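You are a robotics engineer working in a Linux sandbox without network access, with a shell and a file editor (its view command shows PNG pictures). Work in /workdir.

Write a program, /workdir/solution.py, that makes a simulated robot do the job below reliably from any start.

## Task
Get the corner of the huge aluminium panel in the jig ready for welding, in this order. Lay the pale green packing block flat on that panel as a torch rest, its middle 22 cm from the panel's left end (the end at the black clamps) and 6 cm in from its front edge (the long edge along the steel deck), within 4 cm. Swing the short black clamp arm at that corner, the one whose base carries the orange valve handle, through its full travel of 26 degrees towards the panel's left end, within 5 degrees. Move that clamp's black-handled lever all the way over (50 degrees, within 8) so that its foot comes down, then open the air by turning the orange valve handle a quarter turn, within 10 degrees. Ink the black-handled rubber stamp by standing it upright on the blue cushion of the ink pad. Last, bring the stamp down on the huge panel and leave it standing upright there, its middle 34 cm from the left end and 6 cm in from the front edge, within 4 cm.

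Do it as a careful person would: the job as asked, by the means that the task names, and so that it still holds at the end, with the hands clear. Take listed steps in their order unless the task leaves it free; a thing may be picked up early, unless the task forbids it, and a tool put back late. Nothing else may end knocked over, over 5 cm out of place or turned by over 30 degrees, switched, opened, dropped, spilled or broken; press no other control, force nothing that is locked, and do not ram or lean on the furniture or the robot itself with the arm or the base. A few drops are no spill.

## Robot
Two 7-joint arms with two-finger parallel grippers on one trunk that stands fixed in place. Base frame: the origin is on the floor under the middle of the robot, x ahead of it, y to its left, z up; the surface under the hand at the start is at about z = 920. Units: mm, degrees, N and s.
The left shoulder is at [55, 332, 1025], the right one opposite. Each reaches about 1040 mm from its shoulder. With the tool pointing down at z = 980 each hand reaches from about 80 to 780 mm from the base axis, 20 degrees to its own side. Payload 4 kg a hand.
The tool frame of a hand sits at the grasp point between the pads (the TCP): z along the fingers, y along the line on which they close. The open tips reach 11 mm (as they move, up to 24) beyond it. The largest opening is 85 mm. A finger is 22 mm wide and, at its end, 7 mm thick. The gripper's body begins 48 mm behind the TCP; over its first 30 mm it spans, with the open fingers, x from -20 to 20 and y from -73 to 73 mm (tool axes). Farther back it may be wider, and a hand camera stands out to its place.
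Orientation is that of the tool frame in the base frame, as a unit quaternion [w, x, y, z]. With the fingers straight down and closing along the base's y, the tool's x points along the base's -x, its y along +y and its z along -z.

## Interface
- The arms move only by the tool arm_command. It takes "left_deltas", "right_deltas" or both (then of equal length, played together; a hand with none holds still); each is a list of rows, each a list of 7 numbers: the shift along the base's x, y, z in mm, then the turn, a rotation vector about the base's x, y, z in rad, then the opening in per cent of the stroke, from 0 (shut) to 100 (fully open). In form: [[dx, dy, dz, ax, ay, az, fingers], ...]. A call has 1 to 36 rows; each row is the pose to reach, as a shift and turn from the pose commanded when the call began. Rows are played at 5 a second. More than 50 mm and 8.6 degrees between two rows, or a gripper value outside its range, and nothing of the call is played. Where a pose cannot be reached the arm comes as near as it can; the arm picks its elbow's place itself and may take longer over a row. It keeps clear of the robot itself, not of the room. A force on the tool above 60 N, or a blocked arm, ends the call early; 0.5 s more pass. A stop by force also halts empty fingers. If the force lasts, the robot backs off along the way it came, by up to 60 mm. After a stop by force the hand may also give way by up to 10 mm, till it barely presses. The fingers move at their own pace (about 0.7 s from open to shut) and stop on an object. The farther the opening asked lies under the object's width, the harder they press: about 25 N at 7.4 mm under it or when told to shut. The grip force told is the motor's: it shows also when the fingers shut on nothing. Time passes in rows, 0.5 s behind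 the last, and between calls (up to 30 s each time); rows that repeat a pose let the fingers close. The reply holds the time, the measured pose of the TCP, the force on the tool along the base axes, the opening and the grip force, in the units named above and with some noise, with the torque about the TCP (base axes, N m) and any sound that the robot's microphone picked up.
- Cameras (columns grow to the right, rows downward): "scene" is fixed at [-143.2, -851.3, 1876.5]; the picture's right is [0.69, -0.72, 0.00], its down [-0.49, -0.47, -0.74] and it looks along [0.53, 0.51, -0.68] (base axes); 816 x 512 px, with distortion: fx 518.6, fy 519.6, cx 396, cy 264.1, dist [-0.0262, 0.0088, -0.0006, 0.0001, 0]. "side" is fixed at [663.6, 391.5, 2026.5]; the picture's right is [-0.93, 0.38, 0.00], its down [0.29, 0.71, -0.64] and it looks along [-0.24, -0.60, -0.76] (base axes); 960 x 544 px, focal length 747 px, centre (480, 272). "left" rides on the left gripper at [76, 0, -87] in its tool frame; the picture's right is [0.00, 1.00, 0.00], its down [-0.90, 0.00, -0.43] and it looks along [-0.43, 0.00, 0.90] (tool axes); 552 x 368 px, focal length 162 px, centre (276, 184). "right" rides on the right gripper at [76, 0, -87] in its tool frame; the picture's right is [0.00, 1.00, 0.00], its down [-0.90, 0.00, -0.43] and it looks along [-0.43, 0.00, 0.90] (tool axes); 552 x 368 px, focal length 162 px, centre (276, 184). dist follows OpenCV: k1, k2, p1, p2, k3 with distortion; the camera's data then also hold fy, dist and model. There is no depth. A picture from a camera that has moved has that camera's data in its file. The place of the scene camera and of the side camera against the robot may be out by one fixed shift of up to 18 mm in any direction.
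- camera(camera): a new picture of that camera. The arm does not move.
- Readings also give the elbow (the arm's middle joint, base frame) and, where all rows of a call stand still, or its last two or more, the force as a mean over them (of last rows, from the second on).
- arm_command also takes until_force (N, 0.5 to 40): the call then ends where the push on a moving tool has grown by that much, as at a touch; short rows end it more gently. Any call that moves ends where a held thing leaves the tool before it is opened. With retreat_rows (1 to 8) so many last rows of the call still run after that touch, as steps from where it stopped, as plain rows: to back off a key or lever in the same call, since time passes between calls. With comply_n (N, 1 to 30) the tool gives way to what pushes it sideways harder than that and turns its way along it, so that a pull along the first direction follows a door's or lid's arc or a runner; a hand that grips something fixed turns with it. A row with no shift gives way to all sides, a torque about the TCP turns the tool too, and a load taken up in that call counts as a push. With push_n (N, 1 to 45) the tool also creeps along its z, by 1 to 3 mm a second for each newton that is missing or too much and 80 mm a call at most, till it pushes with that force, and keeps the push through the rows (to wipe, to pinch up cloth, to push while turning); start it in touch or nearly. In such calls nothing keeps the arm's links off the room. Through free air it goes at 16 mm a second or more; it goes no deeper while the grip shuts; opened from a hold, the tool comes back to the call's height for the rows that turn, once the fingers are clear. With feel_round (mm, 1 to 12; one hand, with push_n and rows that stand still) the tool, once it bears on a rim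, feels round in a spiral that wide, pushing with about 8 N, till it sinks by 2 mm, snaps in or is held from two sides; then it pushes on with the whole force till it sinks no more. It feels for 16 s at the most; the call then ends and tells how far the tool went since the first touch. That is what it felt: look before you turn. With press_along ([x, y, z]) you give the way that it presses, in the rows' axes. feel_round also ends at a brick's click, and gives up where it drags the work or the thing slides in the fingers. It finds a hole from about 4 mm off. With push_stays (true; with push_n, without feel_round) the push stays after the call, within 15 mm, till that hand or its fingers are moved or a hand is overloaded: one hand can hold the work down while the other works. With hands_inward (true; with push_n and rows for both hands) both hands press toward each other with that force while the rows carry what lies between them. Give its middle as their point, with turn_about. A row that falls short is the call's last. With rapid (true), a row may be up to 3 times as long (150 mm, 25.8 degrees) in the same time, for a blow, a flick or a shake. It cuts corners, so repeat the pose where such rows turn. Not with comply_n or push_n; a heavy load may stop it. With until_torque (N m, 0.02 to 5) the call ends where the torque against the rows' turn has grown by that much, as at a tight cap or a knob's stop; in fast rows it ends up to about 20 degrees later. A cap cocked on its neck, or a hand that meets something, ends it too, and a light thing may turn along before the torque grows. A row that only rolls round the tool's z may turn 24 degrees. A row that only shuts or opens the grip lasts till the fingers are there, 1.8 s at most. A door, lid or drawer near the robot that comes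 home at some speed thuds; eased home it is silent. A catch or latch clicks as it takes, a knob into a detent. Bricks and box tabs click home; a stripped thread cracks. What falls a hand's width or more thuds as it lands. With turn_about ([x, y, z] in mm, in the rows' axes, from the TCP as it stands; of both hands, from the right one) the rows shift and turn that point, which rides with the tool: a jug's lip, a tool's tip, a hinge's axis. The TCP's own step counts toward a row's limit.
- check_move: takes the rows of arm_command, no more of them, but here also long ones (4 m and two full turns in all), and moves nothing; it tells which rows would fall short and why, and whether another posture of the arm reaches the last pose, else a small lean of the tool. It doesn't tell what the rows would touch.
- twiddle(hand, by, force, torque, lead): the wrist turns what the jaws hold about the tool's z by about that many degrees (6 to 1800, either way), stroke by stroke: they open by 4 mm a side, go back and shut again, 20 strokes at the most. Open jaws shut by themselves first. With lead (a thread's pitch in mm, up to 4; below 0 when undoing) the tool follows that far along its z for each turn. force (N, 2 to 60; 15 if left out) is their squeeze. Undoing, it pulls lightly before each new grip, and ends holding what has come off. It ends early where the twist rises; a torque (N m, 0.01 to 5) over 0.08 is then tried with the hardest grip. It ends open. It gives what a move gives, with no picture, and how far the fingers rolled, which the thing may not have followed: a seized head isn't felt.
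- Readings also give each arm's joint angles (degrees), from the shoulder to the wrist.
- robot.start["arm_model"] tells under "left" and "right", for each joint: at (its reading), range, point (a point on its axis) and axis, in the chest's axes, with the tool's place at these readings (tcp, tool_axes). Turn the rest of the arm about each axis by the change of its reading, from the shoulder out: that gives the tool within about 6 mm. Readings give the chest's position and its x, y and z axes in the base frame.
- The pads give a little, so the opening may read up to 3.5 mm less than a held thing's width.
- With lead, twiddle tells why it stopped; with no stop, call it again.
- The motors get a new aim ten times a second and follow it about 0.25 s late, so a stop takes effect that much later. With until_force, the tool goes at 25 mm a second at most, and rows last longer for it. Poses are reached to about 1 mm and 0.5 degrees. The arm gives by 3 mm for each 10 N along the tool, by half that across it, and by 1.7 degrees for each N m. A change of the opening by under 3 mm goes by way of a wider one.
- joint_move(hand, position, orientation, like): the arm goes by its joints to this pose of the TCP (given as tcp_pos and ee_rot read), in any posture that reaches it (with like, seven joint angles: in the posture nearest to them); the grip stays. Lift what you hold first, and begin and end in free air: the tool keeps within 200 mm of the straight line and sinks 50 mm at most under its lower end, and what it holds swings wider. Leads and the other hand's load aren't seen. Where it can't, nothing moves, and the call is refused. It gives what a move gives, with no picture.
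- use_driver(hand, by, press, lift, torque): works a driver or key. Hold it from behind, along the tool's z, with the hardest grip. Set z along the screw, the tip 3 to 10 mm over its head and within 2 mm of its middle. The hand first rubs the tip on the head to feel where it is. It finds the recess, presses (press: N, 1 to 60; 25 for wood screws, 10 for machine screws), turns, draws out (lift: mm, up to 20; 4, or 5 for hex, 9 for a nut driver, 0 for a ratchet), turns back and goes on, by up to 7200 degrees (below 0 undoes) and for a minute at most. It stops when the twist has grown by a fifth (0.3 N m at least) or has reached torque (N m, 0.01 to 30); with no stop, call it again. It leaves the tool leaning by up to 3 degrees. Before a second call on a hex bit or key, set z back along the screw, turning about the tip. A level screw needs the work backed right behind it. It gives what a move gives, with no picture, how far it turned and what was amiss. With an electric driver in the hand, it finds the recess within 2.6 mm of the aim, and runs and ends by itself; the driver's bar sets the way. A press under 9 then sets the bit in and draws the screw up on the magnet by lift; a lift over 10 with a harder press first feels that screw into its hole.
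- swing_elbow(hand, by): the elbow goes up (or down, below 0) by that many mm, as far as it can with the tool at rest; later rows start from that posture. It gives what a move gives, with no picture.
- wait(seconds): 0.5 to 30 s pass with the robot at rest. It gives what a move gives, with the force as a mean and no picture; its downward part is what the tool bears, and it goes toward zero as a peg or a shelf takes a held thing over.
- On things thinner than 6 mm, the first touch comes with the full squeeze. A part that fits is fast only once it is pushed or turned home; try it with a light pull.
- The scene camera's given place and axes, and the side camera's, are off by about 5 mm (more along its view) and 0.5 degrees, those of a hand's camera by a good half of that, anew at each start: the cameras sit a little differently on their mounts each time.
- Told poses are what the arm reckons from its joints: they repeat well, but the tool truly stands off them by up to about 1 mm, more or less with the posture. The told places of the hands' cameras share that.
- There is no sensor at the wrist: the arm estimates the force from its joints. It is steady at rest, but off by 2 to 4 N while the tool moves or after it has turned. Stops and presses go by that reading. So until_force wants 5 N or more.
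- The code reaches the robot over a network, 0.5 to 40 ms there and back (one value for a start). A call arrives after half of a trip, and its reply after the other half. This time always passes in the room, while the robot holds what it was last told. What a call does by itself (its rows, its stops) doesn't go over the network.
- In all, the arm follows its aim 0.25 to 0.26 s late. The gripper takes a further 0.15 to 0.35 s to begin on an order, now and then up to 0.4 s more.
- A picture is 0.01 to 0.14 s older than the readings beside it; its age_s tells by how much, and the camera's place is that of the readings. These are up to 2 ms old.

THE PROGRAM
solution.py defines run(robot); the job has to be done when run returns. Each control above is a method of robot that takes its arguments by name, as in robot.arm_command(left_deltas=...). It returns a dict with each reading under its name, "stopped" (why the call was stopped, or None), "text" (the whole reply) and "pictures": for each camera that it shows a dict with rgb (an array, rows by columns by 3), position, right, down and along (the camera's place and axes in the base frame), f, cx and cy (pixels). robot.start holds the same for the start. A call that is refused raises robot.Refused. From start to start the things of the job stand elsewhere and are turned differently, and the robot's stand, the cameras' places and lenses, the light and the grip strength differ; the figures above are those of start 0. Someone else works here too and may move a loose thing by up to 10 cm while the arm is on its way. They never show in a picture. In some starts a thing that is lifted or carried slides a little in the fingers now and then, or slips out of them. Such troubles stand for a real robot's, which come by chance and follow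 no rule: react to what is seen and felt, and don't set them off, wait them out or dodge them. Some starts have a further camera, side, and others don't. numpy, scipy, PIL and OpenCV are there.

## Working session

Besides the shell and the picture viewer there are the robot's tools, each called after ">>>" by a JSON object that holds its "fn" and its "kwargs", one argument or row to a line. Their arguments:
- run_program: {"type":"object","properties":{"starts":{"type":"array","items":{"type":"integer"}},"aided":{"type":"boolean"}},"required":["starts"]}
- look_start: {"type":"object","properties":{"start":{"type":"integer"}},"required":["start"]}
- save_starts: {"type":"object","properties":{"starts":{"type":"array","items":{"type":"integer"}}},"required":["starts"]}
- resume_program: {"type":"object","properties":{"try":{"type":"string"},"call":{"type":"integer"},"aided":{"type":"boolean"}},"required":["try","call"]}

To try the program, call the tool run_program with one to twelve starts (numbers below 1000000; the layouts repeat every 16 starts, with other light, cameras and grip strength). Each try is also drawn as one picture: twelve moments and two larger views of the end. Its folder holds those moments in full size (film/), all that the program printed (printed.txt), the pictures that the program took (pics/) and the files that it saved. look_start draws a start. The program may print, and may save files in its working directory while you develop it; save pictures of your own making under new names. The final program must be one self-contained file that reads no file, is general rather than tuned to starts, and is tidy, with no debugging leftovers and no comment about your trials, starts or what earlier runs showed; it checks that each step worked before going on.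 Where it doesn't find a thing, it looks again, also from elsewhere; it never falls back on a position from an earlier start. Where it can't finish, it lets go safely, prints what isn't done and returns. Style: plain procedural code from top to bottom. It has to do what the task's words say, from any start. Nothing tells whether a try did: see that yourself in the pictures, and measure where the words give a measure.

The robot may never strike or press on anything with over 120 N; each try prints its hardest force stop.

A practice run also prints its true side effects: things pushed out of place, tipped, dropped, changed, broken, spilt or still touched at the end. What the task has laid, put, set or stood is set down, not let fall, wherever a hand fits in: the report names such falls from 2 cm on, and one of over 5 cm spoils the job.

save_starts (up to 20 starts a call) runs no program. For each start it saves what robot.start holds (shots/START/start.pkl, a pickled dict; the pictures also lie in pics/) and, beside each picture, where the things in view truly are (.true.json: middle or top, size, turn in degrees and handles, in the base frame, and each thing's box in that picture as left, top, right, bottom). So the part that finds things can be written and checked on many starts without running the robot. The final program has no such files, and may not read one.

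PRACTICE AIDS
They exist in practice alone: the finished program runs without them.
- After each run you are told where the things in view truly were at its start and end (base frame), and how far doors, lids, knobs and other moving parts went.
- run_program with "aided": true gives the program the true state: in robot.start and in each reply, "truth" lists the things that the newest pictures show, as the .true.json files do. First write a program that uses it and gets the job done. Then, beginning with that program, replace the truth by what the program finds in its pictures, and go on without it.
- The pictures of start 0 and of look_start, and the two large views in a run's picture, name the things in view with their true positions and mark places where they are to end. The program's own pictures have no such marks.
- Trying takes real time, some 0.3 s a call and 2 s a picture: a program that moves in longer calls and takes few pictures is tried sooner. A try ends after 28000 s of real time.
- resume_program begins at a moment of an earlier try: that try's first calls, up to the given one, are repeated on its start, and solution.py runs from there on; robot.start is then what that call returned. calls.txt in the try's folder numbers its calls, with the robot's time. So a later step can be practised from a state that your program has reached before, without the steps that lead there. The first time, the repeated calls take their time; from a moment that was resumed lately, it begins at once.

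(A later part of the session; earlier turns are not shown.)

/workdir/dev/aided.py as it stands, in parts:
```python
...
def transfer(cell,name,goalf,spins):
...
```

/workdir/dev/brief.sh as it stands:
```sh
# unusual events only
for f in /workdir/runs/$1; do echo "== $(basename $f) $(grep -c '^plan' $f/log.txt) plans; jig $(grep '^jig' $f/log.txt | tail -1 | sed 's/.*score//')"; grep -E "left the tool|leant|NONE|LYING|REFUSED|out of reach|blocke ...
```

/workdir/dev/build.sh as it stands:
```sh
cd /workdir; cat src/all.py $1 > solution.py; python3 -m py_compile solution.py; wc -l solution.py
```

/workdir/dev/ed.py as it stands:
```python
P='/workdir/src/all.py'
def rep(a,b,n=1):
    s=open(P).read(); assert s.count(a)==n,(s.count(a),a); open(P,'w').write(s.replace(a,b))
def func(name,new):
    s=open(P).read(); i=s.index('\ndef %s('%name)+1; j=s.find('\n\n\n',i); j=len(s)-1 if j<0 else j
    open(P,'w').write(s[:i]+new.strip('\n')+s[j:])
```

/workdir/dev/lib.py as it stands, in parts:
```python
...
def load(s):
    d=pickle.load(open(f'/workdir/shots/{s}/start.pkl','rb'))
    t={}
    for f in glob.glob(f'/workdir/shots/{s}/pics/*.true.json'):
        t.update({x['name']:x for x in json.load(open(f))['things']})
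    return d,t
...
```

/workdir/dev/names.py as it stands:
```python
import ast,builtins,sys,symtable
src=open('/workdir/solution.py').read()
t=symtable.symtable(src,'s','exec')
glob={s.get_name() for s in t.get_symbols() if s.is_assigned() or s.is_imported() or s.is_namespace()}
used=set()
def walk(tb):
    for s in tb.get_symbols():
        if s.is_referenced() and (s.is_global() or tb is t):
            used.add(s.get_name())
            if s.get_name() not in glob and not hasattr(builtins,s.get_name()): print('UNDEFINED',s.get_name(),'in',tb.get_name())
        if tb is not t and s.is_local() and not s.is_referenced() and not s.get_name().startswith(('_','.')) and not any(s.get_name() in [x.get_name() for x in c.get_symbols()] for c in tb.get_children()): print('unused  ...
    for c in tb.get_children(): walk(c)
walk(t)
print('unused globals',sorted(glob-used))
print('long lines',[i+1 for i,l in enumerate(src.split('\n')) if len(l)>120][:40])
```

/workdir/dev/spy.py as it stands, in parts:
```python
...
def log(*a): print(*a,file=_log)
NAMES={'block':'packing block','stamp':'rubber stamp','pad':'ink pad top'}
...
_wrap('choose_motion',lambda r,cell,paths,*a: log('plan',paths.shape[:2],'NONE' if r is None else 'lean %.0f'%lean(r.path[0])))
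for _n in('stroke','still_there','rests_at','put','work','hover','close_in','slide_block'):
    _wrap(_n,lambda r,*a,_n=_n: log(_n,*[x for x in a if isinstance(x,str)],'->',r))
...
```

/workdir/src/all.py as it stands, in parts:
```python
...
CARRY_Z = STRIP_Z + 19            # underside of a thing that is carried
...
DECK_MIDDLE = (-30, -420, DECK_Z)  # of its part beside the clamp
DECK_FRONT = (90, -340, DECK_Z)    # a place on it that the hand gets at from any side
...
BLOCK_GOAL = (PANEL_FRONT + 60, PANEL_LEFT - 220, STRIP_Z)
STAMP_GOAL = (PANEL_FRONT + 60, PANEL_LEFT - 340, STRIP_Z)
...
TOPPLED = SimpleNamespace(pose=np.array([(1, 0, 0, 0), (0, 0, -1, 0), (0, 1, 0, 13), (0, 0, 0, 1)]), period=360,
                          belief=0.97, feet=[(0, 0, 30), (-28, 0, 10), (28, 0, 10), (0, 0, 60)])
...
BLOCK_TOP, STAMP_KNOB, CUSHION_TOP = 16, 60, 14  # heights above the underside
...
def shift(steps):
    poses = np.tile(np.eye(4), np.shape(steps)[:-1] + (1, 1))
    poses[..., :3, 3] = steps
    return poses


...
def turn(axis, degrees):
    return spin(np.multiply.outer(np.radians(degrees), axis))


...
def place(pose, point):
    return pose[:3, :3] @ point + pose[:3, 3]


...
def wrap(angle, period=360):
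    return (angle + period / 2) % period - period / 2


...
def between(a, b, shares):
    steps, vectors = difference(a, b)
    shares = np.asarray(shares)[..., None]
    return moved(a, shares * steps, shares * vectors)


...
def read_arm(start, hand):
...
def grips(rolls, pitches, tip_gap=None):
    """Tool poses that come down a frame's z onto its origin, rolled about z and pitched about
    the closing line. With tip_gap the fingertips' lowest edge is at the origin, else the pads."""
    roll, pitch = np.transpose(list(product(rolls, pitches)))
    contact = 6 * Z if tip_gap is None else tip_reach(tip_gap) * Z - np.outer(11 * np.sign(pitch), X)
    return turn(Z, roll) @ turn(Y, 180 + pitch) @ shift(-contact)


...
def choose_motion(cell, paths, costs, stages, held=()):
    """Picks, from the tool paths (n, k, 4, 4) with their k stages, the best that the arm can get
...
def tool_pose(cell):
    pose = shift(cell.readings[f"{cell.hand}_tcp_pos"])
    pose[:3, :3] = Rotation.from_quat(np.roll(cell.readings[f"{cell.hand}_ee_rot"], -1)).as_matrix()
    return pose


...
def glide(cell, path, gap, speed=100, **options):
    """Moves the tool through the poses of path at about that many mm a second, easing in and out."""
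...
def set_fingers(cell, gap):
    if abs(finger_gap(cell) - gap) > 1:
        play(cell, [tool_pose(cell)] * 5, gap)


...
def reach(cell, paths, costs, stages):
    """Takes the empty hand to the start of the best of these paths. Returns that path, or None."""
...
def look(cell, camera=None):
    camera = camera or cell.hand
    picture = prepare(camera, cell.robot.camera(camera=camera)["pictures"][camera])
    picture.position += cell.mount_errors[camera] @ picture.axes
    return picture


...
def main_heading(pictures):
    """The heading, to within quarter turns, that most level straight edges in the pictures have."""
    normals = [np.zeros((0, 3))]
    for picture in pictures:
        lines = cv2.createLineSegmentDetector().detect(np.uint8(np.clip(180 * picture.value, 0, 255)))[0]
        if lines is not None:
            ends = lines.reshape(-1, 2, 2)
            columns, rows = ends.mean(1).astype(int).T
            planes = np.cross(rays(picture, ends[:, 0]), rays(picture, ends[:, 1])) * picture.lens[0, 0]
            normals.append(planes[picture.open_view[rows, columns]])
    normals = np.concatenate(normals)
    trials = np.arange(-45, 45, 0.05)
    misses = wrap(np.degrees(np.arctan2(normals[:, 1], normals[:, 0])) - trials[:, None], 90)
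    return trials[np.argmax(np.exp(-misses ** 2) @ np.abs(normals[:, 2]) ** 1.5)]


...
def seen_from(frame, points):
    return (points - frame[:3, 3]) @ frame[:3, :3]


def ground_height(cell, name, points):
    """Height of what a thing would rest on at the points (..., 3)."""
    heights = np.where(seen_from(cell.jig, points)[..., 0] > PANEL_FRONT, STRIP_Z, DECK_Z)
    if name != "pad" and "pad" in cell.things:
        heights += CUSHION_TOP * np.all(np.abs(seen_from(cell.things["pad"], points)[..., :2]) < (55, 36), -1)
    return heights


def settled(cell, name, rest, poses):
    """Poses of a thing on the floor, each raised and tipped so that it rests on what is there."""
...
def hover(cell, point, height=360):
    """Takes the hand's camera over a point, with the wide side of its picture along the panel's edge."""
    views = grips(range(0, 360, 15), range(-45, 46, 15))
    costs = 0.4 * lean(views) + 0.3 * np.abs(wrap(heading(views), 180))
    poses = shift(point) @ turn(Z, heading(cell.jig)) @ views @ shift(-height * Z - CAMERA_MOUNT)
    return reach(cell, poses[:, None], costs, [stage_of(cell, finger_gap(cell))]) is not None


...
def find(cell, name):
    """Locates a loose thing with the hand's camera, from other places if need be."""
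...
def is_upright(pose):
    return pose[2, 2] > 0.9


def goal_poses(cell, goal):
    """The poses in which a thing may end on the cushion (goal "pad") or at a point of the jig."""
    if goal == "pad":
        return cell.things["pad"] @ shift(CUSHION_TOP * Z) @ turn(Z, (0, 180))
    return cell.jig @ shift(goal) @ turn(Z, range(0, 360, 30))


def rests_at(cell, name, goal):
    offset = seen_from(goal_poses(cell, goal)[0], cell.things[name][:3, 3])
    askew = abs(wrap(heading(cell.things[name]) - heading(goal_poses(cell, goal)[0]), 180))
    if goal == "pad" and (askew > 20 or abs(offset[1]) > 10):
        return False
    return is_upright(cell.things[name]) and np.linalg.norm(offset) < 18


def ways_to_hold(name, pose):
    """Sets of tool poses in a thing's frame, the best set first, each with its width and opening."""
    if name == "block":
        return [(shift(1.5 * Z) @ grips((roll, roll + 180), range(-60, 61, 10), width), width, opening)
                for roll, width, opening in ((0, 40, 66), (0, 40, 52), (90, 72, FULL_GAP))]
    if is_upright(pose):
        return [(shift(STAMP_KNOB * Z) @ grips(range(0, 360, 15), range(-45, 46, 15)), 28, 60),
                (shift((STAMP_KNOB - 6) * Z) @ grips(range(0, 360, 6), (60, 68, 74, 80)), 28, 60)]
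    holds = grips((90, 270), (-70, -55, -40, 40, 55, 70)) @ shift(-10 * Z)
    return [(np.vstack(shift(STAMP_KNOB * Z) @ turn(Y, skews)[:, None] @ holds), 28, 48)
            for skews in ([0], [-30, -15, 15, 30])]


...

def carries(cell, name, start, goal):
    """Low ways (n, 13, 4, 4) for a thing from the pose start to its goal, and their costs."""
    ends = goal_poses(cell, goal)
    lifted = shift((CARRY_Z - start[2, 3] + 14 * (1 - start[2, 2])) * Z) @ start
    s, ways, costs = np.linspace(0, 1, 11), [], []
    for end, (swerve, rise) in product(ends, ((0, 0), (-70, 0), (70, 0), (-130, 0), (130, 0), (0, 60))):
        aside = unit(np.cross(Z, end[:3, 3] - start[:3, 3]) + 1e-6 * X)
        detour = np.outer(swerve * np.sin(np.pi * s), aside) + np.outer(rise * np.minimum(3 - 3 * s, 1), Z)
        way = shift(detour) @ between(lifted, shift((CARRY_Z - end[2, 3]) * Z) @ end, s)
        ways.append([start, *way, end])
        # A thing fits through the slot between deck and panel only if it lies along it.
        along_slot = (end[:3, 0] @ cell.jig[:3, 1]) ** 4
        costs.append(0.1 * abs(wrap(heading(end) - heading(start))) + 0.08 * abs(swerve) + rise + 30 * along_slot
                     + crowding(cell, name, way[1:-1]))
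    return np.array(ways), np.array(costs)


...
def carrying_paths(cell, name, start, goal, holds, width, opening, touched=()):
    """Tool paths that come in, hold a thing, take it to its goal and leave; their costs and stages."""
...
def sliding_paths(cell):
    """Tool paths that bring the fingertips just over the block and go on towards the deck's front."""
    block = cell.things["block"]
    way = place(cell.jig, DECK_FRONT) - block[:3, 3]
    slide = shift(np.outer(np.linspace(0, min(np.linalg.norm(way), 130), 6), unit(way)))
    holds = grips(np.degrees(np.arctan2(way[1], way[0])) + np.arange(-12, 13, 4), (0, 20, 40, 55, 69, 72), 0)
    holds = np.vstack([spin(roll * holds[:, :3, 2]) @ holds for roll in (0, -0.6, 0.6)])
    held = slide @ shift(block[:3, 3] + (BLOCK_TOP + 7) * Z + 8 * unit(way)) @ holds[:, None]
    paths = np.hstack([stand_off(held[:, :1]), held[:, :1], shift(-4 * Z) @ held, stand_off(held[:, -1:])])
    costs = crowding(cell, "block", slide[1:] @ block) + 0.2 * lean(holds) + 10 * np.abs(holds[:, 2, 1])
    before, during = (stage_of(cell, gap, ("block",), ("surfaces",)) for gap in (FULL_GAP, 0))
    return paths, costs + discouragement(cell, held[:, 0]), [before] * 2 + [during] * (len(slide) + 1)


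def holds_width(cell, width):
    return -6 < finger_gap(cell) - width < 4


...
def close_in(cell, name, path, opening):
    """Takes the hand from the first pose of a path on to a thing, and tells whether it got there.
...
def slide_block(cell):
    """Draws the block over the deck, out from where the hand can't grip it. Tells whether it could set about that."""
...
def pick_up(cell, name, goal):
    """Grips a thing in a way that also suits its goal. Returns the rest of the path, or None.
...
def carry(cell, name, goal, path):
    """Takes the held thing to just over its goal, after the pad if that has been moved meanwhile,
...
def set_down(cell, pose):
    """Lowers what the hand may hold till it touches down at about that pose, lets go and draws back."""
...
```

>>> {"fn": "run_program", "kwargs": {
  "starts": [140,145,161,177,193,209],
  "aided": true
}}

```text
start 140: the program ran to its end; ended at 333 s after 164 calls; force stops 0; side effects: none; picture: runs/028_start140/film.png
truly, at the start (base frame, mm): packing block middle [184.0, -591.0, 928.0], turned 76.0 degrees; large aluminium panel middle [1600.0, -1700.0, 895.0], turned -90.0 degrees; front short clamp arm middle [414.0, -240.0, 1123.0], turned to -26.0 degrees (shut 0.0, open -26.0); front short clamp lever middle [528.0, -343.0, 1215.0], turned to 0.0 degrees (shut 0.0, open 50.0); orange air valve lever middle [265.0, -153.0, 1111.0], turned to 0.0 degrees (shut 0.0, open 90.0); rubber stamp middle [352.0, -544.0, 957.0], turned -168.0 degrees; ink pad top [224.0, -742.0, 934.0], turned -168.0 degrees; front long clamp arm middle [348.0, 249.0, 1099.0], turned to 0.0 degrees (shut 0.0, open -55.0); ink pad middle [231.0, -777.0, 928.0], turned -168.0 degrees; front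 long clamp lever middle [384.0, 588.0, 1233.0], turned to 0.0 degrees (shut 0.0, open 70.0); front long clamp foot middle [348.0, 683.0, 1005.0], slid to 0.0 (shut 0.0, open 44.0); aluminium test panel middle [190.0, -1060.0, 931.0], turned -87.0 degrees
truly, at the end (base frame, mm): packing block middle [624.0, -418.0, 951.0], turned 59.0 degrees; large aluminium panel middle [1600.0, -1700.0, 895.0], turned -90.0 degrees; front short clamp arm middle [424.0, -203.0, 1123.0], turned to -0.0 degrees (shut 0.0, open -26.0); front short clamp lever middle [599.0, -247.0, 1170.0], turned to 50.0 degrees (shut 0.0, open 50.0); orange air valve lever middle [237.0, -181.0, 1111.0], turned to 90.0 degrees (shut 0.0, open 90.0); rubber stamp middle [630.0, -527.0, 980.0], turned -31.0 degrees; ink pad top [224.0, -742.0, 934.0], turned -168.0 degrees; front long clamp arm middle [348.0, 249.0, 1099.0], turned to 0.0 degrees (shut 0.0, open -55.0); front long clamp lever middle [384.0, 588.0, 1233.0], turned to 0.0 degrees (shut 0.0, open 70.0); front short clamp foot middle [621.0, -212.0, 964.0], slid to 42.6 (shut 0.0, open 44.0); front long clamp foot middle [348.0, 683.0, 1005.0], slid to 0.0 (shut 0.0, open 44.0)
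truly, parts that move: front short clamp arm turns from 0 (shut) to -26 (open) degrees: -26 at the start, -26 to 0 on the way, -0 at the end; front short clamp lever turns from 0 (shut) to 50 (open) degrees: 0 at the start, 0 to 50 on the way, 50 at the end; orange air valve lever turns from 0 (shut) to 90 (open) degrees: 0 at the start, 0 to 90 on the way, 90 at the end; front long clamp arm turns from 0 (shut) to -55 (open) degrees: 0 at the start, 0 to 0 on the way, 0 at the end; front long clamp lever turns from 0 (shut) to 70 (open) degrees: 0 at the start, 0 to 0 on the way, 0 at the end; front long clamp foot slides from 0 (shut) to 44 (open) mm: 0 at the start, 0 to 0 on the way, 0 at the end; front short clamp foot slides from 0 (shut) to 44 (open) mm: 0 at the start, 0 to 42.6 on the way, 42.6 at the end
Done: find the jig
Done: lay the packing block on the panel
Done: swing the short clamp arm
Done: move the clamp's lever over
Done: open the air valve
Done: ink the stamp
Done: stand the stamp on the panel
Done: confirm that block and stamp are in place

start 145: the program ran to its end; ended at 473 s after 202 calls; force stops 0; side effects: none; picture: runs/028_start145/film.png
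truly, at the start (base frame, mm): packing block middle [505.0, 1041.0, 928.0], turned -61.0 degrees; large aluminium panel middle [-850.0, 2150.0, 895.0], turned 90.0 degrees; front short clamp arm middle [336.0, 690.0, 1123.0], turned to -26.0 degrees (shut 0.0, open -26.0); front short clamp lever middle [222.0, 793.0, 1215.0], turned to 0.0 degrees (shut 0.0, open 50.0); orange air valve lever middle [485.0, 603.0, 1111.0], turned to 0.0 degrees (shut 0.0, open 90.0); rubber stamp middle [358.0, 1092.0, 957.0], turned -67.0 degrees; ink pad top [393.0, 1225.0, 934.0], turned -54.0 degrees; front long clamp foot middle [402.0, -233.0, 1005.0], slid to 0.0 (shut 0.0, open 44.0); front long clamp lever middle [366.0, -138.0, 1233.0], turned to 0.0 degrees (shut 0.0, open 70.0); front short clamp foot middle [163.0, 785.0, 1007.0], slid to 0.0 (shut 0.0, open 44.0)
truly, at the end (base frame, mm): packing block middle [123.0, 872.0, 951.0], turned -90.0 degrees; large aluminium panel middle [-850.0, 2150.0, 895.0], turned 90.0 degrees; front short clamp arm middle [326.0, 653.0, 1123.0], turned to -0.1 degrees (shut 0.0, open -26.0); front short clamp lever middle [151.0, 698.0, 1170.0], turned to 50.0 degrees (shut 0.0, open 50.0); orange air valve lever middle [513.0, 631.0, 1111.0], turned to 90.0 degrees (shut 0.0, open 90.0); rubber stamp middle [129.0, 992.0, 980.0], turned -55.0 degrees; ink pad top [393.0, 1225.0, 934.0], turned -54.0 degrees; front long clamp foot middle [402.0, -233.0, 1005.0], slid to 0.0 (shut 0.0, open 44.0); front long clamp lever middle [366.0, -138.0, 1233.0], turned to 0.0 degrees (shut 0.0, open 70.0); front short clamp foot middle [129.0, 663.0, 964.0], slid to 42.6 (shut 0.0, open 44.0)
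truly, parts that move: front short clamp arm turns from 0 (shut) to -26 (open) degrees: -26 at the start, -26 to 0 on the way, -0.1 at the end; front short clamp lever turns from 0 (shut) to 50 (open) degrees: 0 at the start, 0 to 50 on the way, 50 at the end; orange air valve lever turns from 0 (shut) to 90 (open) degrees: 0 at the start, 0 to 90 on the way, 90 at the end; front long clamp foot slides from 0 (shut) to 44 (open) mm: 0 at the start, 0 to 0 on the way, 0 at the end; front long clamp lever turns from 0 (shut) to 70 (open) degrees: 0 at the start, 0 to 0 on the way, 0 at the end; front short clamp foot slides from 0 (shut) to 44 (open) mm: 0 at the start, 0 to 42.6 on the way, 42.6 at the end; front long clamp arm turns from 0 (shut) to -55 (open) degrees: 0 at the start, 0 to 0 on the way, 0 at the end
Done: find the jig
Done: lay the packing block on the panel
Done: swing the short clamp arm
Done: move the clamp's lever over
Done: open the air valve
Done: ink the stamp
Done: stand the stamp on the panel
Done: confirm that block and stamp are in place

start 161: the program ran to its end; ended at 419 s after 182 calls; force stops 0; side effects: none; picture: runs/028_start161/film.png
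truly, at the start (base frame, mm): packing block middle [505.0, 1041.0, 928.0], turned -61.0 degrees; large aluminium panel middle [-850.0, 2150.0, 895.0], turned 90.0 degrees; front short clamp arm middle [336.0, 690.0, 1123.0], turned to -26.0 degrees (shut 0.0, open -26.0); front short clamp lever middle [222.0, 793.0, 1215.0], turned to 0.0 degrees (shut 0.0, open 50.0); orange air valve lever middle [485.0, 603.0, 1111.0], turned to 0.0 degrees (shut 0.0, open 90.0); rubber stamp middle [358.0, 1092.0, 957.0], turned -67.0 degrees; ink pad top [393.0, 1225.0, 934.0], turned -54.0 degrees; front long clamp foot middle [402.0, -233.0, 1005.0], slid to 0.0 (shut 0.0, open 44.0); front short clamp foot middle [163.0, 785.0, 1007.0], slid to 0.0 (shut 0.0, open 44.0); front long clamp lever middle [366.0, -138.0, 1233.0], turned to 0.0 degrees (shut 0.0, open 70.0)
truly, at the end (base frame, mm): packing block middle [123.0, 871.0, 951.0], turned -90.0 degrees; large aluminium panel middle [-850.0, 2150.0, 895.0], turned 90.0 degrees; front short clamp arm middle [326.0, 653.0, 1123.0], turned to -0.1 degrees (shut 0.0, open -26.0); front short clamp lever middle [151.0, 698.0, 1170.0], turned to 50.0 degrees (shut 0.0, open 50.0); orange air valve lever middle [513.0, 631.0, 1111.0], turned to 90.0 degrees (shut 0.0, open 90.0); rubber stamp middle [125.0, 989.0, 980.0], turned -111.0 degrees; ink pad top [393.0, 1225.0, 934.0], turned -54.0 degrees; front long clamp foot middle [402.0, -233.0, 1005.0], slid to 0.0 (shut 0.0, open 44.0); front long clamp lever middle [366.0, -138.0, 1233.0], turned to 0.0 degrees (shut 0.0, open 70.0); front short clamp foot middle [129.0, 663.0, 964.0], slid to 42.6 (shut 0.0, open 44.0)
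truly, parts that move: front short clamp arm turns from 0 (shut) to -26 (open) degrees: -26 at the start, -26 to 0 on the way, -0.1 at the end; front short clamp lever turns from 0 (shut) to 50 (open) degrees: 0 at the start, 0 to 50 on the way, 50 at the end; orange air valve lever turns from 0 (shut) to 90 (open) degrees: 0 at the start, 0 to 90 on the way, 90 at the end; front long clamp foot slides from 0 (shut) to 44 (open) mm: 0 at the start, 0 to 0 on the way, 0 at the end; front short clamp foot slides from 0 (shut) to 44 (open) mm: 0 at the start, 0 to 42.6 on the way, 42.6 at the end; front long clamp lever turns from 0 (shut) to 70 (open) degrees: 0 at the start, 0 to 0 on the way, 0 at the end; front long clamp arm turns from 0 (shut) to -55 (open) degrees: 0 at the start, 0 to 0 on the way, 0 at the end
Done: find the jig
Done: lay the packing block on the panel
Done: swing the short clamp arm
Done: move the clamp's lever over
Done: open the air valve
Done: ink the stamp
Done: stand the stamp on the panel
Done: confirm that block and stamp are in place

start 177: the program ran to its end; ended at 452 s after 185 calls; force stops 0; side effects: none; picture: runs/028_start177/film.png
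truly, at the start (base frame, mm): packing block middle [505.0, 1041.0, 928.0], turned -61.0 degrees; large aluminium panel middle [-850.0, 2150.0, 895.0], turned 90.0 degrees; front short clamp arm middle [336.0, 690.0, 1123.0], turned to -26.0 degrees (shut 0.0, open -26.0); front short clamp lever middle [222.0, 793.0, 1215.0], turned to 0.0 degrees (shut 0.0, open 50.0); orange air valve lever middle [485.0, 603.0, 1111.0], turned to 0.0 degrees (shut 0.0, open 90.0); rubber stamp middle [358.0, 1092.0, 957.0], turned -67.0 degrees; ink pad top [393.0, 1225.0, 934.0], turned -54.0 degrees; front long clamp foot middle [402.0, -233.0, 1005.0], slid to 0.0 (shut 0.0, open 44.0); front long clamp lever middle [366.0, -138.0, 1233.0], turned to 0.0 degrees (shut 0.0, open 70.0); front short clamp foot middle [163.0, 785.0, 1007.0], slid to 0.0 (shut 0.0, open 44.0)
truly, at the end (base frame, mm): packing block middle [124.0, 871.0, 951.0], turned -120.0 degrees; large aluminium panel middle [-850.0, 2150.0, 895.0], turned 90.0 degrees; front short clamp arm middle [326.0, 654.0, 1123.0], turned to -0.3 degrees (shut 0.0, open -26.0); front short clamp lever middle [152.0, 699.0, 1170.0], turned to 50.0 degrees (shut 0.0, open 50.0); orange air valve lever middle [513.0, 631.0, 1111.0], turned to 90.0 degrees (shut 0.0, open 90.0); rubber stamp middle [128.0, 989.0, 980.0], turned -65.0 degrees; ink pad top [393.0, 1225.0, 934.0], turned -54.0 degrees; front long clamp foot middle [402.0, -233.0, 1005.0], slid to 0.0 (shut 0.0, open 44.0); front long clamp lever middle [366.0, -138.0, 1233.0], turned to 0.0 degrees (shut 0.0, open 70.0); front short clamp foot middle [129.0, 664.0, 964.0], slid to 42.6 (shut 0.0, open 44.0)
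truly, parts that move: front short clamp arm turns from 0 (shut) to -26 (open) degrees: -26 at the start, -26 to 0 on the way, -0.3 at the end; front short clamp lever turns from 0 (shut) to 50 (open) degrees: 0 at the start, 0 to 50 on the way, 50 at the end; orange air valve lever turns from 0 (shut) to 90 (open) degrees: 0 at the start, 0 to 90 on the way, 90 at the end; front long clamp foot slides from 0 (shut) to 44 (open) mm: 0 at the start, 0 to 0 on the way, 0 at the end; front long clamp lever turns from 0 (shut) to 70 (open) degrees: 0 at the start, 0 to 0 on the way, 0 at the end; front short clamp foot slides from 0 (shut) to 44 (open) mm: 0 at the start, 0 to 42.6 on the way, 42.6 at the end; front long clamp arm turns from 0 (shut) to -55 (open) degrees: 0 at the start, 0 to 0 on the way, 0 at the end
Done: find the jig
Done: lay the packing block on the panel
Done: swing the short clamp arm
Done: move the clamp's lever over
Done: open the air valve
Done: ink the stamp
Done: stand the stamp on the panel
Done: confirm that block and stamp are in place

start 193: the program ran to its end; ended at 434 s after 188 calls; force stops 0; side effects: none; picture: runs/028_start193/film.png
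truly, at the start (base frame, mm): packing block middle [505.0, 1041.0, 928.0], turned -61.0 degrees; large aluminium panel middle [-850.0, 2150.0, 895.0], turned 90.0 degrees; front short clamp arm middle [336.0, 690.0, 1123.0], turned to -26.0 degrees (shut 0.0, open -26.0); front short clamp lever middle [222.0, 793.0, 1215.0], turned to 0.0 degrees (shut 0.0, open 50.0); orange air valve lever middle [485.0, 603.0, 1111.0], turned to 0.0 degrees (shut 0.0, open 90.0); rubber stamp middle [358.0, 1092.0, 957.0], turned -67.0 degrees; ink pad top [393.0, 1225.0, 934.0], turned -54.0 degrees; front long clamp foot middle [402.0, -233.0, 1005.0], slid to 0.0 (shut 0.0, open 44.0); front long clamp lever middle [366.0, -138.0, 1233.0], turned to 0.0 degrees (shut 0.0, open 70.0); front short clamp foot middle [163.0, 785.0, 1007.0], slid to 0.0 (shut 0.0, open 44.0)
truly, at the end (base frame, mm): packing block middle [123.0, 871.0, 951.0], turned -90.0 degrees; large aluminium panel middle [-850.0, 2150.0, 895.0], turned 90.0 degrees; front short clamp arm middle [326.0, 654.0, 1123.0], turned to -0.3 degrees (shut 0.0, open -26.0); front short clamp lever middle [152.0, 699.0, 1170.0], turned to 50.0 degrees (shut 0.0, open 50.0); orange air valve lever middle [513.0, 631.0, 1111.0], turned to 90.0 degrees (shut 0.0, open 90.0); rubber stamp middle [128.0, 993.0, 980.0], turned -62.0 degrees; ink pad top [393.0, 1225.0, 934.0], turned -54.0 degrees; front long clamp foot middle [402.0, -233.0, 1005.0], slid to 0.0 (shut 0.0, open 44.0); front long clamp lever middle [366.0, -138.0, 1233.0], turned to 0.0 degrees (shut 0.0, open 70.0); front short clamp foot middle [129.0, 664.0, 964.0], slid to 42.6 (shut 0.0, open 44.0)
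truly, parts that move: front short clamp arm turns from 0 (shut) to -26 (open) degrees: -26 at the start, -26 to 0 on the way, -0.3 at the end; front short clamp lever turns from 0 (shut) to 50 (open) degrees: 0 at the start, 0 to 50 on the way, 50 at the end; orange air valve lever turns from 0 (shut) to 90 (open) degrees: 0 at the start, 0 to 90 on the way, 90 at the end; front long clamp foot slides from 0 (shut) to 44 (open) mm: 0 at the start, 0 to 0 on the way, 0 at the end; front long clamp lever turns from 0 (shut) to 70 (open) degrees: 0 at the start, 0 to 0 on the way, 0 at the end; front short clamp foot slides from 0 (shut) to 44 (open) mm: 0 at the start, 0 to 42.6 on the way, 42.6 at the end; front long clamp arm turns from 0 (shut) to -55 (open) degrees: 0 at the start, 0 to 0 on the way, 0 at the end
Done: find the jig
Done: lay the packing block on the panel
Done: swing the short clamp arm
Done: move the clamp's lever over
Done: open the air valve
Done: ink the stamp
Done: stand the stamp on the panel
Done: confirm that block and stamp are in place

start 209: the program ran to its end; ended at 430 s after 185 calls; force stops 0; side effects: none; picture: runs/028_start209/film.png
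truly, at the start (base frame, mm): packing block middle [505.0, 1041.0, 928.0], turned -61.0 degrees; large aluminium panel middle [-850.0, 2150.0, 895.0], turned 90.0 degrees; front short clamp arm middle [336.0, 690.0, 1123.0], turned to -26.0 degrees (shut 0.0, open -26.0); front short clamp lever middle [222.0, 793.0, 1215.0], turned to 0.0 degrees (shut 0.0, open 50.0); orange air valve lever middle [485.0, 603.0, 1111.0], turned to 0.0 degrees (shut 0.0, open 90.0); rubber stamp middle [358.0, 1092.0, 957.0], turned -67.0 degrees; ink pad top [393.0, 1225.0, 934.0], turned -54.0 degrees; front long clamp foot middle [402.0, -233.0, 1005.0], slid to 0.0 (shut 0.0, open 44.0); front long clamp lever middle [366.0, -138.0, 1233.0], turned to 0.0 degrees (shut 0.0, open 70.0); front short clamp foot middle [163.0, 785.0, 1007.0], slid to 0.0 (shut 0.0, open 44.0)
truly, at the end (base frame, mm): packing block middle [123.0, 870.0, 951.0], turned -120.0 degrees; large aluminium panel middle [-850.0, 2150.0, 895.0], turned 90.0 degrees; front short clamp arm middle [326.0, 653.0, 1123.0], turned to -0.0 degrees (shut 0.0, open -26.0); front short clamp lever middle [151.0, 698.0, 1170.0], turned to 50.0 degrees (shut 0.0, open 50.0); orange air valve lever middle [513.0, 631.0, 1111.0], turned to 90.0 degrees (shut 0.0, open 90.0); rubber stamp middle [125.0, 988.0, 980.0], turned -61.0 degrees; ink pad top [393.0, 1225.0, 934.0], turned -54.0 degrees; front long clamp foot middle [402.0, -233.0, 1005.0], slid to 0.0 (shut 0.0, open 44.0); front long clamp lever middle [366.0, -138.0, 1233.0], turned to 0.0 degrees (shut 0.0, open 70.0); front short clamp foot middle [129.0, 662.0, 964.0], slid to 42.6 (shut 0.0, open 44.0)
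truly, parts that move: front short clamp arm turns from 0 (shut) to -26 (open) degrees: -26 at the start, -26 to 0 on the way, -0 at the end; front short clamp lever turns from 0 (shut) to 50 (open) degrees: 0 at the start, 0 to 50 on the way, 50 at the end; orange air valve lever turns from 0 (shut) to 90 (open) degrees: 0 at the start, 0 to 90 on the way, 90 at the end; front long clamp foot slides from 0 (shut) to 44 (open) mm: 0 at the start, 0 to 0 on the way, 0 at the end; front long clamp lever turns from 0 (shut) to 70 (open) degrees: 0 at the start, 0 to 0 on the way, 0 at the end; front short clamp foot slides from 0 (shut) to 44 (open) mm: 0 at the start, 0 to 42.6 on the way, 42.6 at the end; front long clamp arm turns from 0 (shut) to -55 (open) degrees: 0 at the start, 0 to 0 on the way, 0 at the end
Done: find the jig
Done: lay the packing block on the panel
Done: swing the short clamp arm
Done: move the clamp's lever over
Done: open the air valve
Done: ink the stamp
Done: stand the stamp on the panel
Done: confirm that block and stamp are in place
```

```bash
cd /workdir && cp src/all.py old/all_r028.py; sh dev/brief.sh '028_*' | cut -c1-130 | uniq -c; cat > dev/forces.py <<'E'
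import sys,re,glob,numpy as np
for g in sys.argv[1:]:
  for f in sorted(glob.glob('runs/'+g+'/log.txt')):
    out=[];m=(0,0)
    for l in open(f):
        k=re.search(r'# (\d+).* F \[([^]]*)\]',l)
        if k: m=max(m,(np.linalg.norm(eval(k.group(2))),int(k.group(1))))
        elif re.match(r'(put|work) ',l):
            if m[0]: out.append('%s %.0f(#%d)'%(l.split()[1],*m))
            m=(0,0)
    print(f.split('/')[1],*out)
E
python3 dev/forces.py '028_*' '027_*'; sed -n '/put stamp pad -> True/,$p' runs/028_start140/log.txt | sed 's/ q \[[^]]*\]//' | cut -c1-150 | tail -28
```

```text
      1 == 028_start140 10 plans; jig  49.7 err [0.  2.5]
      1    # 27 arm_c  10 9 t 48.6 p [622.3, -420.8, 975.7] F [-1.0, -0.1, 0.2] gap 32.8  stopped in row 7 (right hand): the force on the 
      1    # 138 arm_c  26 t 280.3 p [441.4, -628.1, 1028.6] F [0.1, -0.3, 0.5] gap 0.0  stopped in row 13 (right hand): the held thing le
      1 spot stamp  [ 371. -670.  933.] 10 LYING fit 0.70 err 35 dyaw -1 ([380.0, -704.0, 934.0], -169.0, 89)
      1 spot stamp  [ 373. -669.  933.] 10 LYING fit 0.86 err 35 dyaw -1 ([380.0, -704.0, 934.0], -169.0, 89)
      1    # 156 arm_c  9 9 t 319.7 p [612.7, -555.6, 1012.7] F [0.1, -1.1, 0.4] gap 27.2  stopped in row 5 (right hand): the force on the
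      1 == 028_start145 26 plans; jig  41.3 err [-4. -1.]
     11 plan (1872, 15) NONE
      1    # 49 arm_c  9 9 t 140.3 p [121.1, 871.3, 967.6] F [0.4, 0.0, 0.9] gap 72.1  stopped in row 6 (left hand): the force on the tool
      1 plan (210, 11) NONE
      1 plan (2016, 15) NONE
      1 plan (12096, 15) NONE
      1 == 028_start161 24 plans; jig  36.2 err [-2.   0.5]
     11 plan (1872, 15) NONE
      1 plan (2016, 15) NONE
      1 plan (12096, 15) NONE
      1 == 028_start177 35 plans; jig  34.6 err [-2.5  1. ]
      9 plan (1872, 15) NONE
      1 plan (126, 9) NONE
     11 plan (1872, 15) NONE
      1 plan (2016, 15) NONE
      1 plan (12096, 15) NONE
      1 == 028_start193 26 plans; jig  35.6 err [-4.  0.]
     11 plan (1872, 15) NONE
      1 plan (2016, 15) NONE
      1 plan (12096, 15) NONE
      1 == 028_start209 24 plans; jig  37.5 err [-2.5  1. ]
     11 plan (1872, 15) NONE
      1    # 42 arm_c  9 9 t 126.0 p [121.9, 871.6, 967.3] F [-0.3, 0.5, 0.7] gap 72.0  stopped in row 6 (left hand): the force on the too
      1 plan (2016, 15) NONE
      1 plan (12096, 15) NONE
      1    # 177 arm_c  8 9 t 413.5 p [123.0, 984.7, 1001.1] F [0.7, 0.9, 1.1] gap 26.8  stopped in row 6 (left hand): the force on the to
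028_start140 block 4(#19) arm 13(#37) lever 11(#60) valve 5(#82) stamp 3(#114) stamp 4(#154) block 2(#161)
028_start145 block 11(#26) arm 9(#68) lever 13(#86) valve 6(#112) stamp 3(#158) stamp 3(#185) block 2(#199)
028_start161 block 8(#25) arm 10(#57) lever 11(#79) valve 8(#100) stamp 3(#122) stamp 3(#172) block 2(#179)
028_start177 block 9(#27) arm 9(#56) lever 14(#77) valve 8(#98) stamp 4(#119) stamp 2(#168) block 5(#182)
028_start193 block 9(#25) arm 10(#56) lever 14(#79) valve 9(#90) stamp 3(#131) stamp 2(#172) block 2(#185)
028_start209 block 10(#25) arm 10(#57) lever 14(#77) valve 9(#103) stamp 5(#117) stamp 3(#174) block 4(#182)
027_start129 block 8(#25) arm 11(#54) lever 9(#68) valve 8(#95) stamp 4(#140) stamp 3(#150) block 2(#176)
027_start131 block 4(#6) arm 13(#31) lever 14(#48) valve 7(#73) stamp 6(#90) stamp 4(#129) block 1(#157)
027_start133 block 7(#8) arm 12(#34) lever 13(#49) valve 8(#77) stamp 9(#91) stamp 3(#129) block 2(#142)
027_start135 block 4(#6) arm 13(#46) lever 11(#62) valve 8(#86) stamp 5(#99) stamp 4(#149) block 3(#153)
027_start136 block 3(#27) arm 11(#39) lever 13(#60) valve 6(#75) stamp 6(#95) stamp 4(#130) block 1(#145)
027_start137 block 3(#5) arm 11(#34) lever 17(#58) valve 6(#75) stamp 6(#111) stamp 4(#134) block 3(#162)
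027_start138 block 4(#10) arm 11(#35) lever 13(#56) valve 8(#82) stamp 4(#92) stamp 5(#125) block 4(#148)
027_start139 block 3(#10) arm 12(#37) lever 12(#58) valve 6(#73) stamp 3(#104) stamp 4(#127) block 2(#142)
027_start140 block 6(#45) arm 11(#59) lever 9(#77) valve 7(#104) stamp 4(#112) stamp 3(#152) block 2(#166)
027_start141 block 7(#7) arm 11(#58) lever 14(#80) valve 8(#107) stamp 9(#120) stamp 3(#152) block 3(#186)
027_start144 block 9(#4) arm 11(#34) lever 9(#53) valve 8(#69) stamp 12(#93) stamp 4(#132) block 2(#140)
027_start145 block 9(#26)
close_in stamp -> True
   # 151 arm_c  5 t 303.1 p [384.0, -733.8, 947.7] F [-0.3, 1.4, -0.5] gap 27.2 
   # 152 arm_c  36 t 310.8 p [566.7, -602.9, 1027.0] F [-1.3, 1.4, -0.7] gap 27.2 
   # 153 arm_c  17 t 314.8 p [612.6, -554.7, 1026.7] F [-0.8, 0.7, -3.1] gap 27.2 
   # 154 arm_c  2 t 315.7 p [613.0, -554.8, 1026.8] F [-0.1, 1.3, -3.6] gap 27.2 
   # 155 arm_c  12 6 t 318.1 p [612.9, -555.6, 1012.9] F [0.2, -0.3, 2.1] gap 27.2  stopped in row 9 (right hand): the force on the tool changed by as
   # 156 arm_c  9 9 t 319.7 p [612.7, -555.6, 1012.7] F [0.1, -1.1, 0.4] gap 27.2  stopped in row 5 (right hand): the force on the tool changed by as 
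   # 157 arm_c  5 t 321.6 p [612.7, -555.6, 1012.8] F [1.1, -0.6, -1.4] gap 44.0 
   # 158 arm_c  6 t 323.4 p [591.2, -591.8, 1052.8] F [-0.9, 0.6, -0.8] gap 44.4 
   # 159 camera right
spot stamp  [ 630. -527.  943.] 149 up fit 0.83 err 1 dyaw 0 
rests_at stamp -> True
put stamp -> True
plan (168, 1) lean 15
   # 160 arm_c  9 t 327.0 p [549.0, -542.8, 1114.9] F [-0.1, -1.5, 1.2] gap 44.4 cpu 1.2
   # 161 arm_c  10 t 329.5 p [475.1, -481.0, 1193.8] F [0.8, -1.1, 1.5] gap 44.0 
hover -> True
   # 162 camera right
spot block  [ 625. -420.  943.] 59 up fit 0.91 err 2 dyaw 0 
rests_at block -> True
put block -> True
   # 163 camera right
spot stamp  [ 629. -530.  943.] 147 up fit 0.89 err 3 dyaw -2 
rests_at stamp -> True
put stamp -> True
plan (168, 1) lean 15
   # 164 arm_c  2 t 333.3 p [475.4, -481.0, 1192.5] F [-1.0, -1.0, 2.1] gap 44.0 cpu 1.6
hover -> True
```

```bash
cd /workdir && cat dev/lib.py | head -20; cat > dev/topple.py <<'E'
"""how often can a toppled stamp be planned for?"""
import sys,pickle,time,json,glob,os,numpy as np
os.environ['OMP_NUM_THREADS']='1'
sys.path.insert(0,'src'); sys.path.insert(0,'dev')
from all import *
import all as S
from multiprocessing import Pool
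def truth(s):
    t={}
    for f in glob.glob(f'shots/{s}/pics/*.true.json'):
        d=json.load(open(f))
        for x in (d if isinstance(d,list) else d['things']): t[x['name']+(' top' if 'top' in x else '')]=x
    return t
def make(s,seed):
    st=pickle.load(open(f'shots/{s}/start.pkl','rb')); t=truth(s); left=s%16==1
    jig=shift([*t['front short clamp arm']['pivot'][:2],0])@turn(Z,180*left); p=t['ink pad top']
    cell=SimpleNamespace(readings=dict(st),hand='left' if left else 'right',arms={h:read_arm(st,h) for h in('left','right')},jig=jig,angles=dict(arm=26,lever=50,valve=90),doubt=0,random=np.random.default_rng(seed),failures=[],hold=None,
      things={'block':jig@shift(BLOCK_GOAL)@turn(Z,60),'pad':shift([*p['top'][:2],920])@turn(Z,p['yaw'])})
    return cell,t
def fake_reach(cell,paths,costs,stages):
    m=choose_motion(cell,paths,costs,stages); cell.plans=getattr(cell,'plans',0)+1
    if m is None: return None
    q=m.postures[len(m.route)-1]; T=m.path[0]; h=cell.hand
    cell.readings.update({h+'_joint angles':np.degrees(q),h+'_tcp_pos':T[:3,3],h+'_ee_rot':np.roll(Rotation.from_matrix(T[:3,:3]).as_quat(),1)})
    return m.path
S.reach=fake_reach
class Found(Exception): pass
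def stop(*a): raise Found
S.close_in=stop
def one(k):
    s=k%16; cell,t=make(s,k); r=np.random.default_rng(k+1000)
    pad=cell.things['pad'][:3,3]; second=r.random()<0.7
    a,b=(pad,place(cell.jig,STAMP_GOAL)) if second else (np.array(t['rubber stamp']['centre']),pad)
    p=a+(b-a)*r.random(); yaw=r.random()*360
    pose=shift([*p[:2],0])@turn(Z,yaw)@shift(-15*Y)@TOPPLED.pose
    pose=settled(cell,'stamp',TOPPLED,pose[None])[0]; cell.things['stamp']=pose
    S.hover(cell,place(cell.jig,DECK_MIDDLE)); cell.plans=0; cell.readings[cell.hand+'_finger_gap']=44
    try: S.pick_up(cell,'stamp',STAMP_GOAL if second else 'pad'); ok=False
    except Found: ok=True
    kn=seen_from(cell.jig,place(pose,60*Z)); o=seen_from(cell.jig,pose[:3,3])
    return k,s,ok,cell.plans,'goal' if second else 'pad',int(cell.jig[0,3]),o.round().astype(int),kn.round().astype(int),round(np.degrees(np.arctan2(*(kn-o)[1::-1])))
if __name__=='__main__':
    ks=eval(sys.argv[1]); res=Pool(2).map(one,ks,1)
    print(sum(r[2] for r in res),'of',len(res),'plans',np.bincount([r[3] for r in res if r[2]]))
    for r in res:
        if not r[2]: print(*r)
    print([r[0] for r in res if not r[2]])
E
time OMP_NUM_THREADS=1 timeout 570 python3 dev/topple.py 'range(96)'
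```

```text
import pickle,json,glob,numpy as np,cv2,os
def load(s):
    d=pickle.load(open(f'/workdir/shots/{s}/start.pkl','rb'))
    t={}
    for f in glob.glob(f'/workdir/shots/{s}/pics/*.true.json'):
        t.update({x['name']:x for x in json.load(open(f))['things']})
    return d,t
def jigT(t):
    P=np.array(t['front short clamp arm']['pivot'][:2]+[0]); yaw=np.radians(t['large aluminium panel']['yaw']+90)
    c,s=np.cos(yaw),np.sin(yaw)
    return np.array([[c,-s,0],[s,c,0],[0,0,1]]),P
def proj(c,X):
    X=np.atleast_2d(np.asarray(X,float))-c['position']
    z=X@np.array(c['along']); x=X@np.array(c['right'])/z; y=X@np.array(c['down'])/z
    if c.get('dist') is not None:
        k1,k2,p1,p2,k3=c['dist']; r=x*x+y*y; g=1+k1*r+k2*r*r+k3*r**3
        x,y=x*g+2*p1*x*y+p2*(r+2*x*x),y*g+p1*(r+2*y*y)+2*p2*x*y
    return np.stack([c['cx']+c['f']*x,c['cy']+c.get('fy',c['f'])*y],-1),z
def tojig(c,R,P):
    c=dict(c)
76 of 96 plans [ 0 44 15 11  4  2]
1 1 False 7 goal 411 [   8 -566  947] [ -47 -543  947] 158
4 4 False 7 goal 339 [  49 -563  933] [  94 -601  933] -40
5 5 False 7 goal 389 [ 270 -350  956] [ 329 -336  956] 13
8 8 False 7 goal 389 [ 245 -376  956] [ 303 -388  956] -12
11 11 False 7 goal 439 [ 116 -459  933] [ 175 -473  933] -13
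12 12 False 7 goal 339 [ 212 -385  956] [ 272 -390  956] -4
17 1 False 7 pad 411 [  27 -536  941] [  36 -478  933] 81
33 1 False 7 pad 411 [  30 -545  941] [  57 -492  933] 62
34 2 False 7 pad 339 [  56 -428  933] [  84 -481  933] -62
50 2 False 7 goal 339 [  88 -476  941] [  86 -535  933] -92
64 0 False 7 goal 439 [ 138 -484  933] [ 185 -521  933] -39
65 1 False 7 pad 411 [  58 -461  933] [ 108 -427  933] 34
67 3 False 7 pad 339 [ -39 -616  947] [ -37 -676  947] -88
70 6 False 7 goal 339 [ 287 -358  956] [ 322 -407  956] -55
71 7 False 7 goal 339 [ 263 -370  956] [ 322 -376  956] -6
75 11 False 7 pad 439 [-120 -609  947] [ -76 -650  947] -43
78 14 False 7 pad 439 [  52 -419  933] [  92 -464  933] -48
81 1 False 7 goal 411 [ 253 -364  956] [ 202 -395  956] -149
83 3 False 7 goal 339 [ 229 -405  956] [ 249 -461  956] -70
94 14 False 7 pad 439 [  54 -422  933] [ 107 -451  933] -28
[1, 4, 5, 8, 11, 12, 17, 33, 34, 50, 64, 65, 67, 70, 71, 75, 78, 81, 83, 94]
real	5m2.660s
user	9m57.561s
sys	0m0.830s
```

```bash
cd /workdir && PYTHONPATH=dev python3 - <<'E'
from ed import *
func('goal_poses','''def goal_poses(cell, goal):
    """The poses in which a thing may end: on the cushion (goal "pad"), lying at the deck's front
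    with its top towards the arm (goal "handy"), or at a point of the jig."""
    if goal == "pad":
        return cell.things["pad"] @ shift(CUSHION_TOP * Z) @ turn(Z, (0, 180))
    if goal == "handy":
        point = place(cell.jig, DECK_FRONT)
        away = bearing(point - cell.arms[cell.hand].points[1])
        return shift(point) @ turn(Z, away + np.arange(-150, -29, 30)) @ TOPPLED.pose
    return cell.jig @ shift(goal) @ turn(Z, range(0, 360, 30))
''')
func('heading','''def bearing(vectors):
    return np.degrees(np.arctan2(vectors[..., 1], vectors[..., 0]))


def heading(poses):
    return bearing(poses[..., 0])
''')
rep('''wrap(np.degrees(np.arctan2(normals[:, 1], normals[:, 0])) - trials[:, None], 90)''','''wrap(bearing(normals) - trials[:, None], 90)''')
rep('''grips(np.degrees(np.arctan2(way[1], way[0])) + np.arange''','''grips(bearing(way) + np.arange''')
rep('''    holds = grips((90, 270), (-70, -55, -40, 40, 55, 70)) @ shift(-10 * Z)
''','''    pitches = np.array([40, 55, 70, 80, 95, 110, 125, 140])
    holds = np.vstack([grips((90, 270), side * pitches) for side in (-1, 1)]) @ shift(-10 * Z)
''')
rep('''def carries(cell''','''def lifted(pose):
    """A thing's pose at carrying height, allowing for its thickness if it lies on its side."""
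    return shift((CARRY_Z - pose[2, 3] + 14 * (1 - pose[2, 2])) * Z) @ pose


def carries(cell''')
rep('''    ends = goal_poses(cell, goal)
    lifted = shift((CARRY_Z - start[2, 3] + 14 * (1 - start[2, 2])) * Z) @ start
    s, ways, costs = np.linspace(0, 1, 11), [], []
''','''    ends, s, ways, costs = goal_poses(cell, goal), np.linspace(0, 1, 11), [], []
''')
rep('''between(lifted, shift((CARRY_Z - end[2, 3]) * Z) @ end, s)''','''between(lifted(start), lifted(end), s)''')
func('pick_up','''def take_hold(cell, name, path, width, opening):
    """Grips a thing from the first pose of a path, or returns there. Tells whether it holds the thing."""
    if close_in(cell, name, path, opening):
        set_fingers(cell, 0)
        if holds_width(cell, width):
            cell.hold = np.linalg.inv(cell.things[name]) @ tool_pose(cell)
            return True
        cell.failures.append(path[1])
        set_fingers(cell, opening)
    glide(cell, path[:1], opening, 60)
    return False
''')
func('put','''def transfer(cell, name, goal):
    """Picks a thing up, in a way that also suits its goal, and sets it down there. Tells whether it could
    set about that. Only where nothing else will do may the fingers come close to the low things beside it."""
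    allowances = [(), ("clutter", "lid"), ("clutter", "lid", "pad")]
    for touched, (holds, width, opening) in product(allowances, ways_to_hold(name, cell.things[name])):
        path = reach(cell, *carrying_paths(cell, name, cell.things[name], goal, holds, width, opening, touched))
        if path is not None:
            if take_hold(cell, name, path, width, opening):
                pose = carry(cell, name, goal, path[1:])
                set_down(cell, shift(-40 * Z) @ tool_pose(cell) if pose is None else pose)
            return True
    return False


def make_handy(cell, name):
    """Brings a thing that can't go straight to its goal to where it can. Tells whether it could set about that."""
    if name == "block":
        return slide_block(cell)
    return not is_upright(cell.things[name]) and transfer(cell, name, "handy")


def put(cell, name, goal):
    """Moves a thing to its goal, and tells whether it is then seen resting there."""
    for _ in range(12):
        if (goal == "pad" and not find(cell, "pad")) or not find(cell, name):
            return False
        if rests_at(cell, name, goal):
            return True
        if not transfer(cell, name, goal) and not make_handy(cell, name):
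            hover(cell, place(cell.jig, DECK_MIDDLE))
    return False
''')
E
sed -i "s/    try: S.pick_up(cell,'stamp',STAMP_GOAL if second else 'pad'); ok=False/    try: S.transfer(cell,'stamp',STAMP_GOAL if second else 'pad'); S.make_handy(cell,'stamp'); ok=False/" dev/topple.py
sh dev/build.sh; python3 dev/names.py | grep -v "unused local"
time OMP_NUM_THREADS=1 timeout 570 python3 dev/topple.py '[1, 4, 5, 8, 11, 12, 17, 33, 34, 50, 64, 65, 67, 70, 71, 75, 78, 81, 83, 94]'
```

```text
1203 solution.py
unused globals ['run']
long lines []
18 of 20 plans [0 3 3 2 1 0 0 5 1 2 0 1]
1 1 False 12 goal 411 [   8 -566  947] [ -47 -543  947] 158
81 1 False 12 goal 411 [ 253 -364  956] [ 202 -395  956] -149
[1, 81]
real	7m4.117s
user	11m56.939s
sys	0m0.614s
```

```bash
cd /workdir && cat > dev/drop.py <<'E'

def topple_at(cell,xy,towards):
    global goal_poses
    g0=goal_poses
    z=ground_height(cell,'stamp',place(cell.jig,(*xy,0)))
    goal_poses=lambda cell,goal: cell.jig@shift((*xy,z))@turn(Z,(towards+90,towards-90))
    ok=put(cell,'stamp',(0,0,0)); goal_poses=g0
    if not ok: return
    d=(cell.jig@turn(Z,towards))[:3,0]; top=place(cell.things['stamp'],58*Z); set_fingers(cell,0)
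    T=tool_pose(cell); at=lambda p: shift(p-place(T,24*Z))@T
    glide(cell,[at(top-38*d+35*Z),at(top-38*d),at(top+12*d),at(top+12*d+60*Z)],0,60); set_fingers(cell,50)
    look(cell,'scene'); look(cell)
    t=SPY.truth[NAMES['stamp']]; print('toppled',xy,towards,'->',seen_from(cell.jig,t['centre']).round(),t['yaw'],t['tilt'],'call',SPY.n); log('DROPPED')
def _test(cell,part):
    lay=int([x for x in SPY.start['truth'] if x['name']=='packing block'][0]['centre'][0])
    for xy,towards,goal in TESTS[lay]:
        topple_at(cell,xy,towards)
        ok=put(cell,'stamp',goal); print('  recovered',ok)
        if not ok: break
    return False
work=_test
G=STAMP_GOAL
TESTS={313:[((100,-450),-40,G),((50,-420),-30,'pad')],      # 0
       305:[((262,-420),10,G),((60,-430),-90,G)],           # 5
       240:[((280,-380),-55,G),((120,-420),0,G)],           # 4
       361:[((90,-460),-13,G),((250,-420),180,G)]}          # 11
E
sed -i "s/'close_in','slide_block')/'close_in','slide_block','transfer')/" dev/spy.py; sh dev/build.sh "dev/spy.py dev/drop.py"
```

```text
1289 solution.py
```

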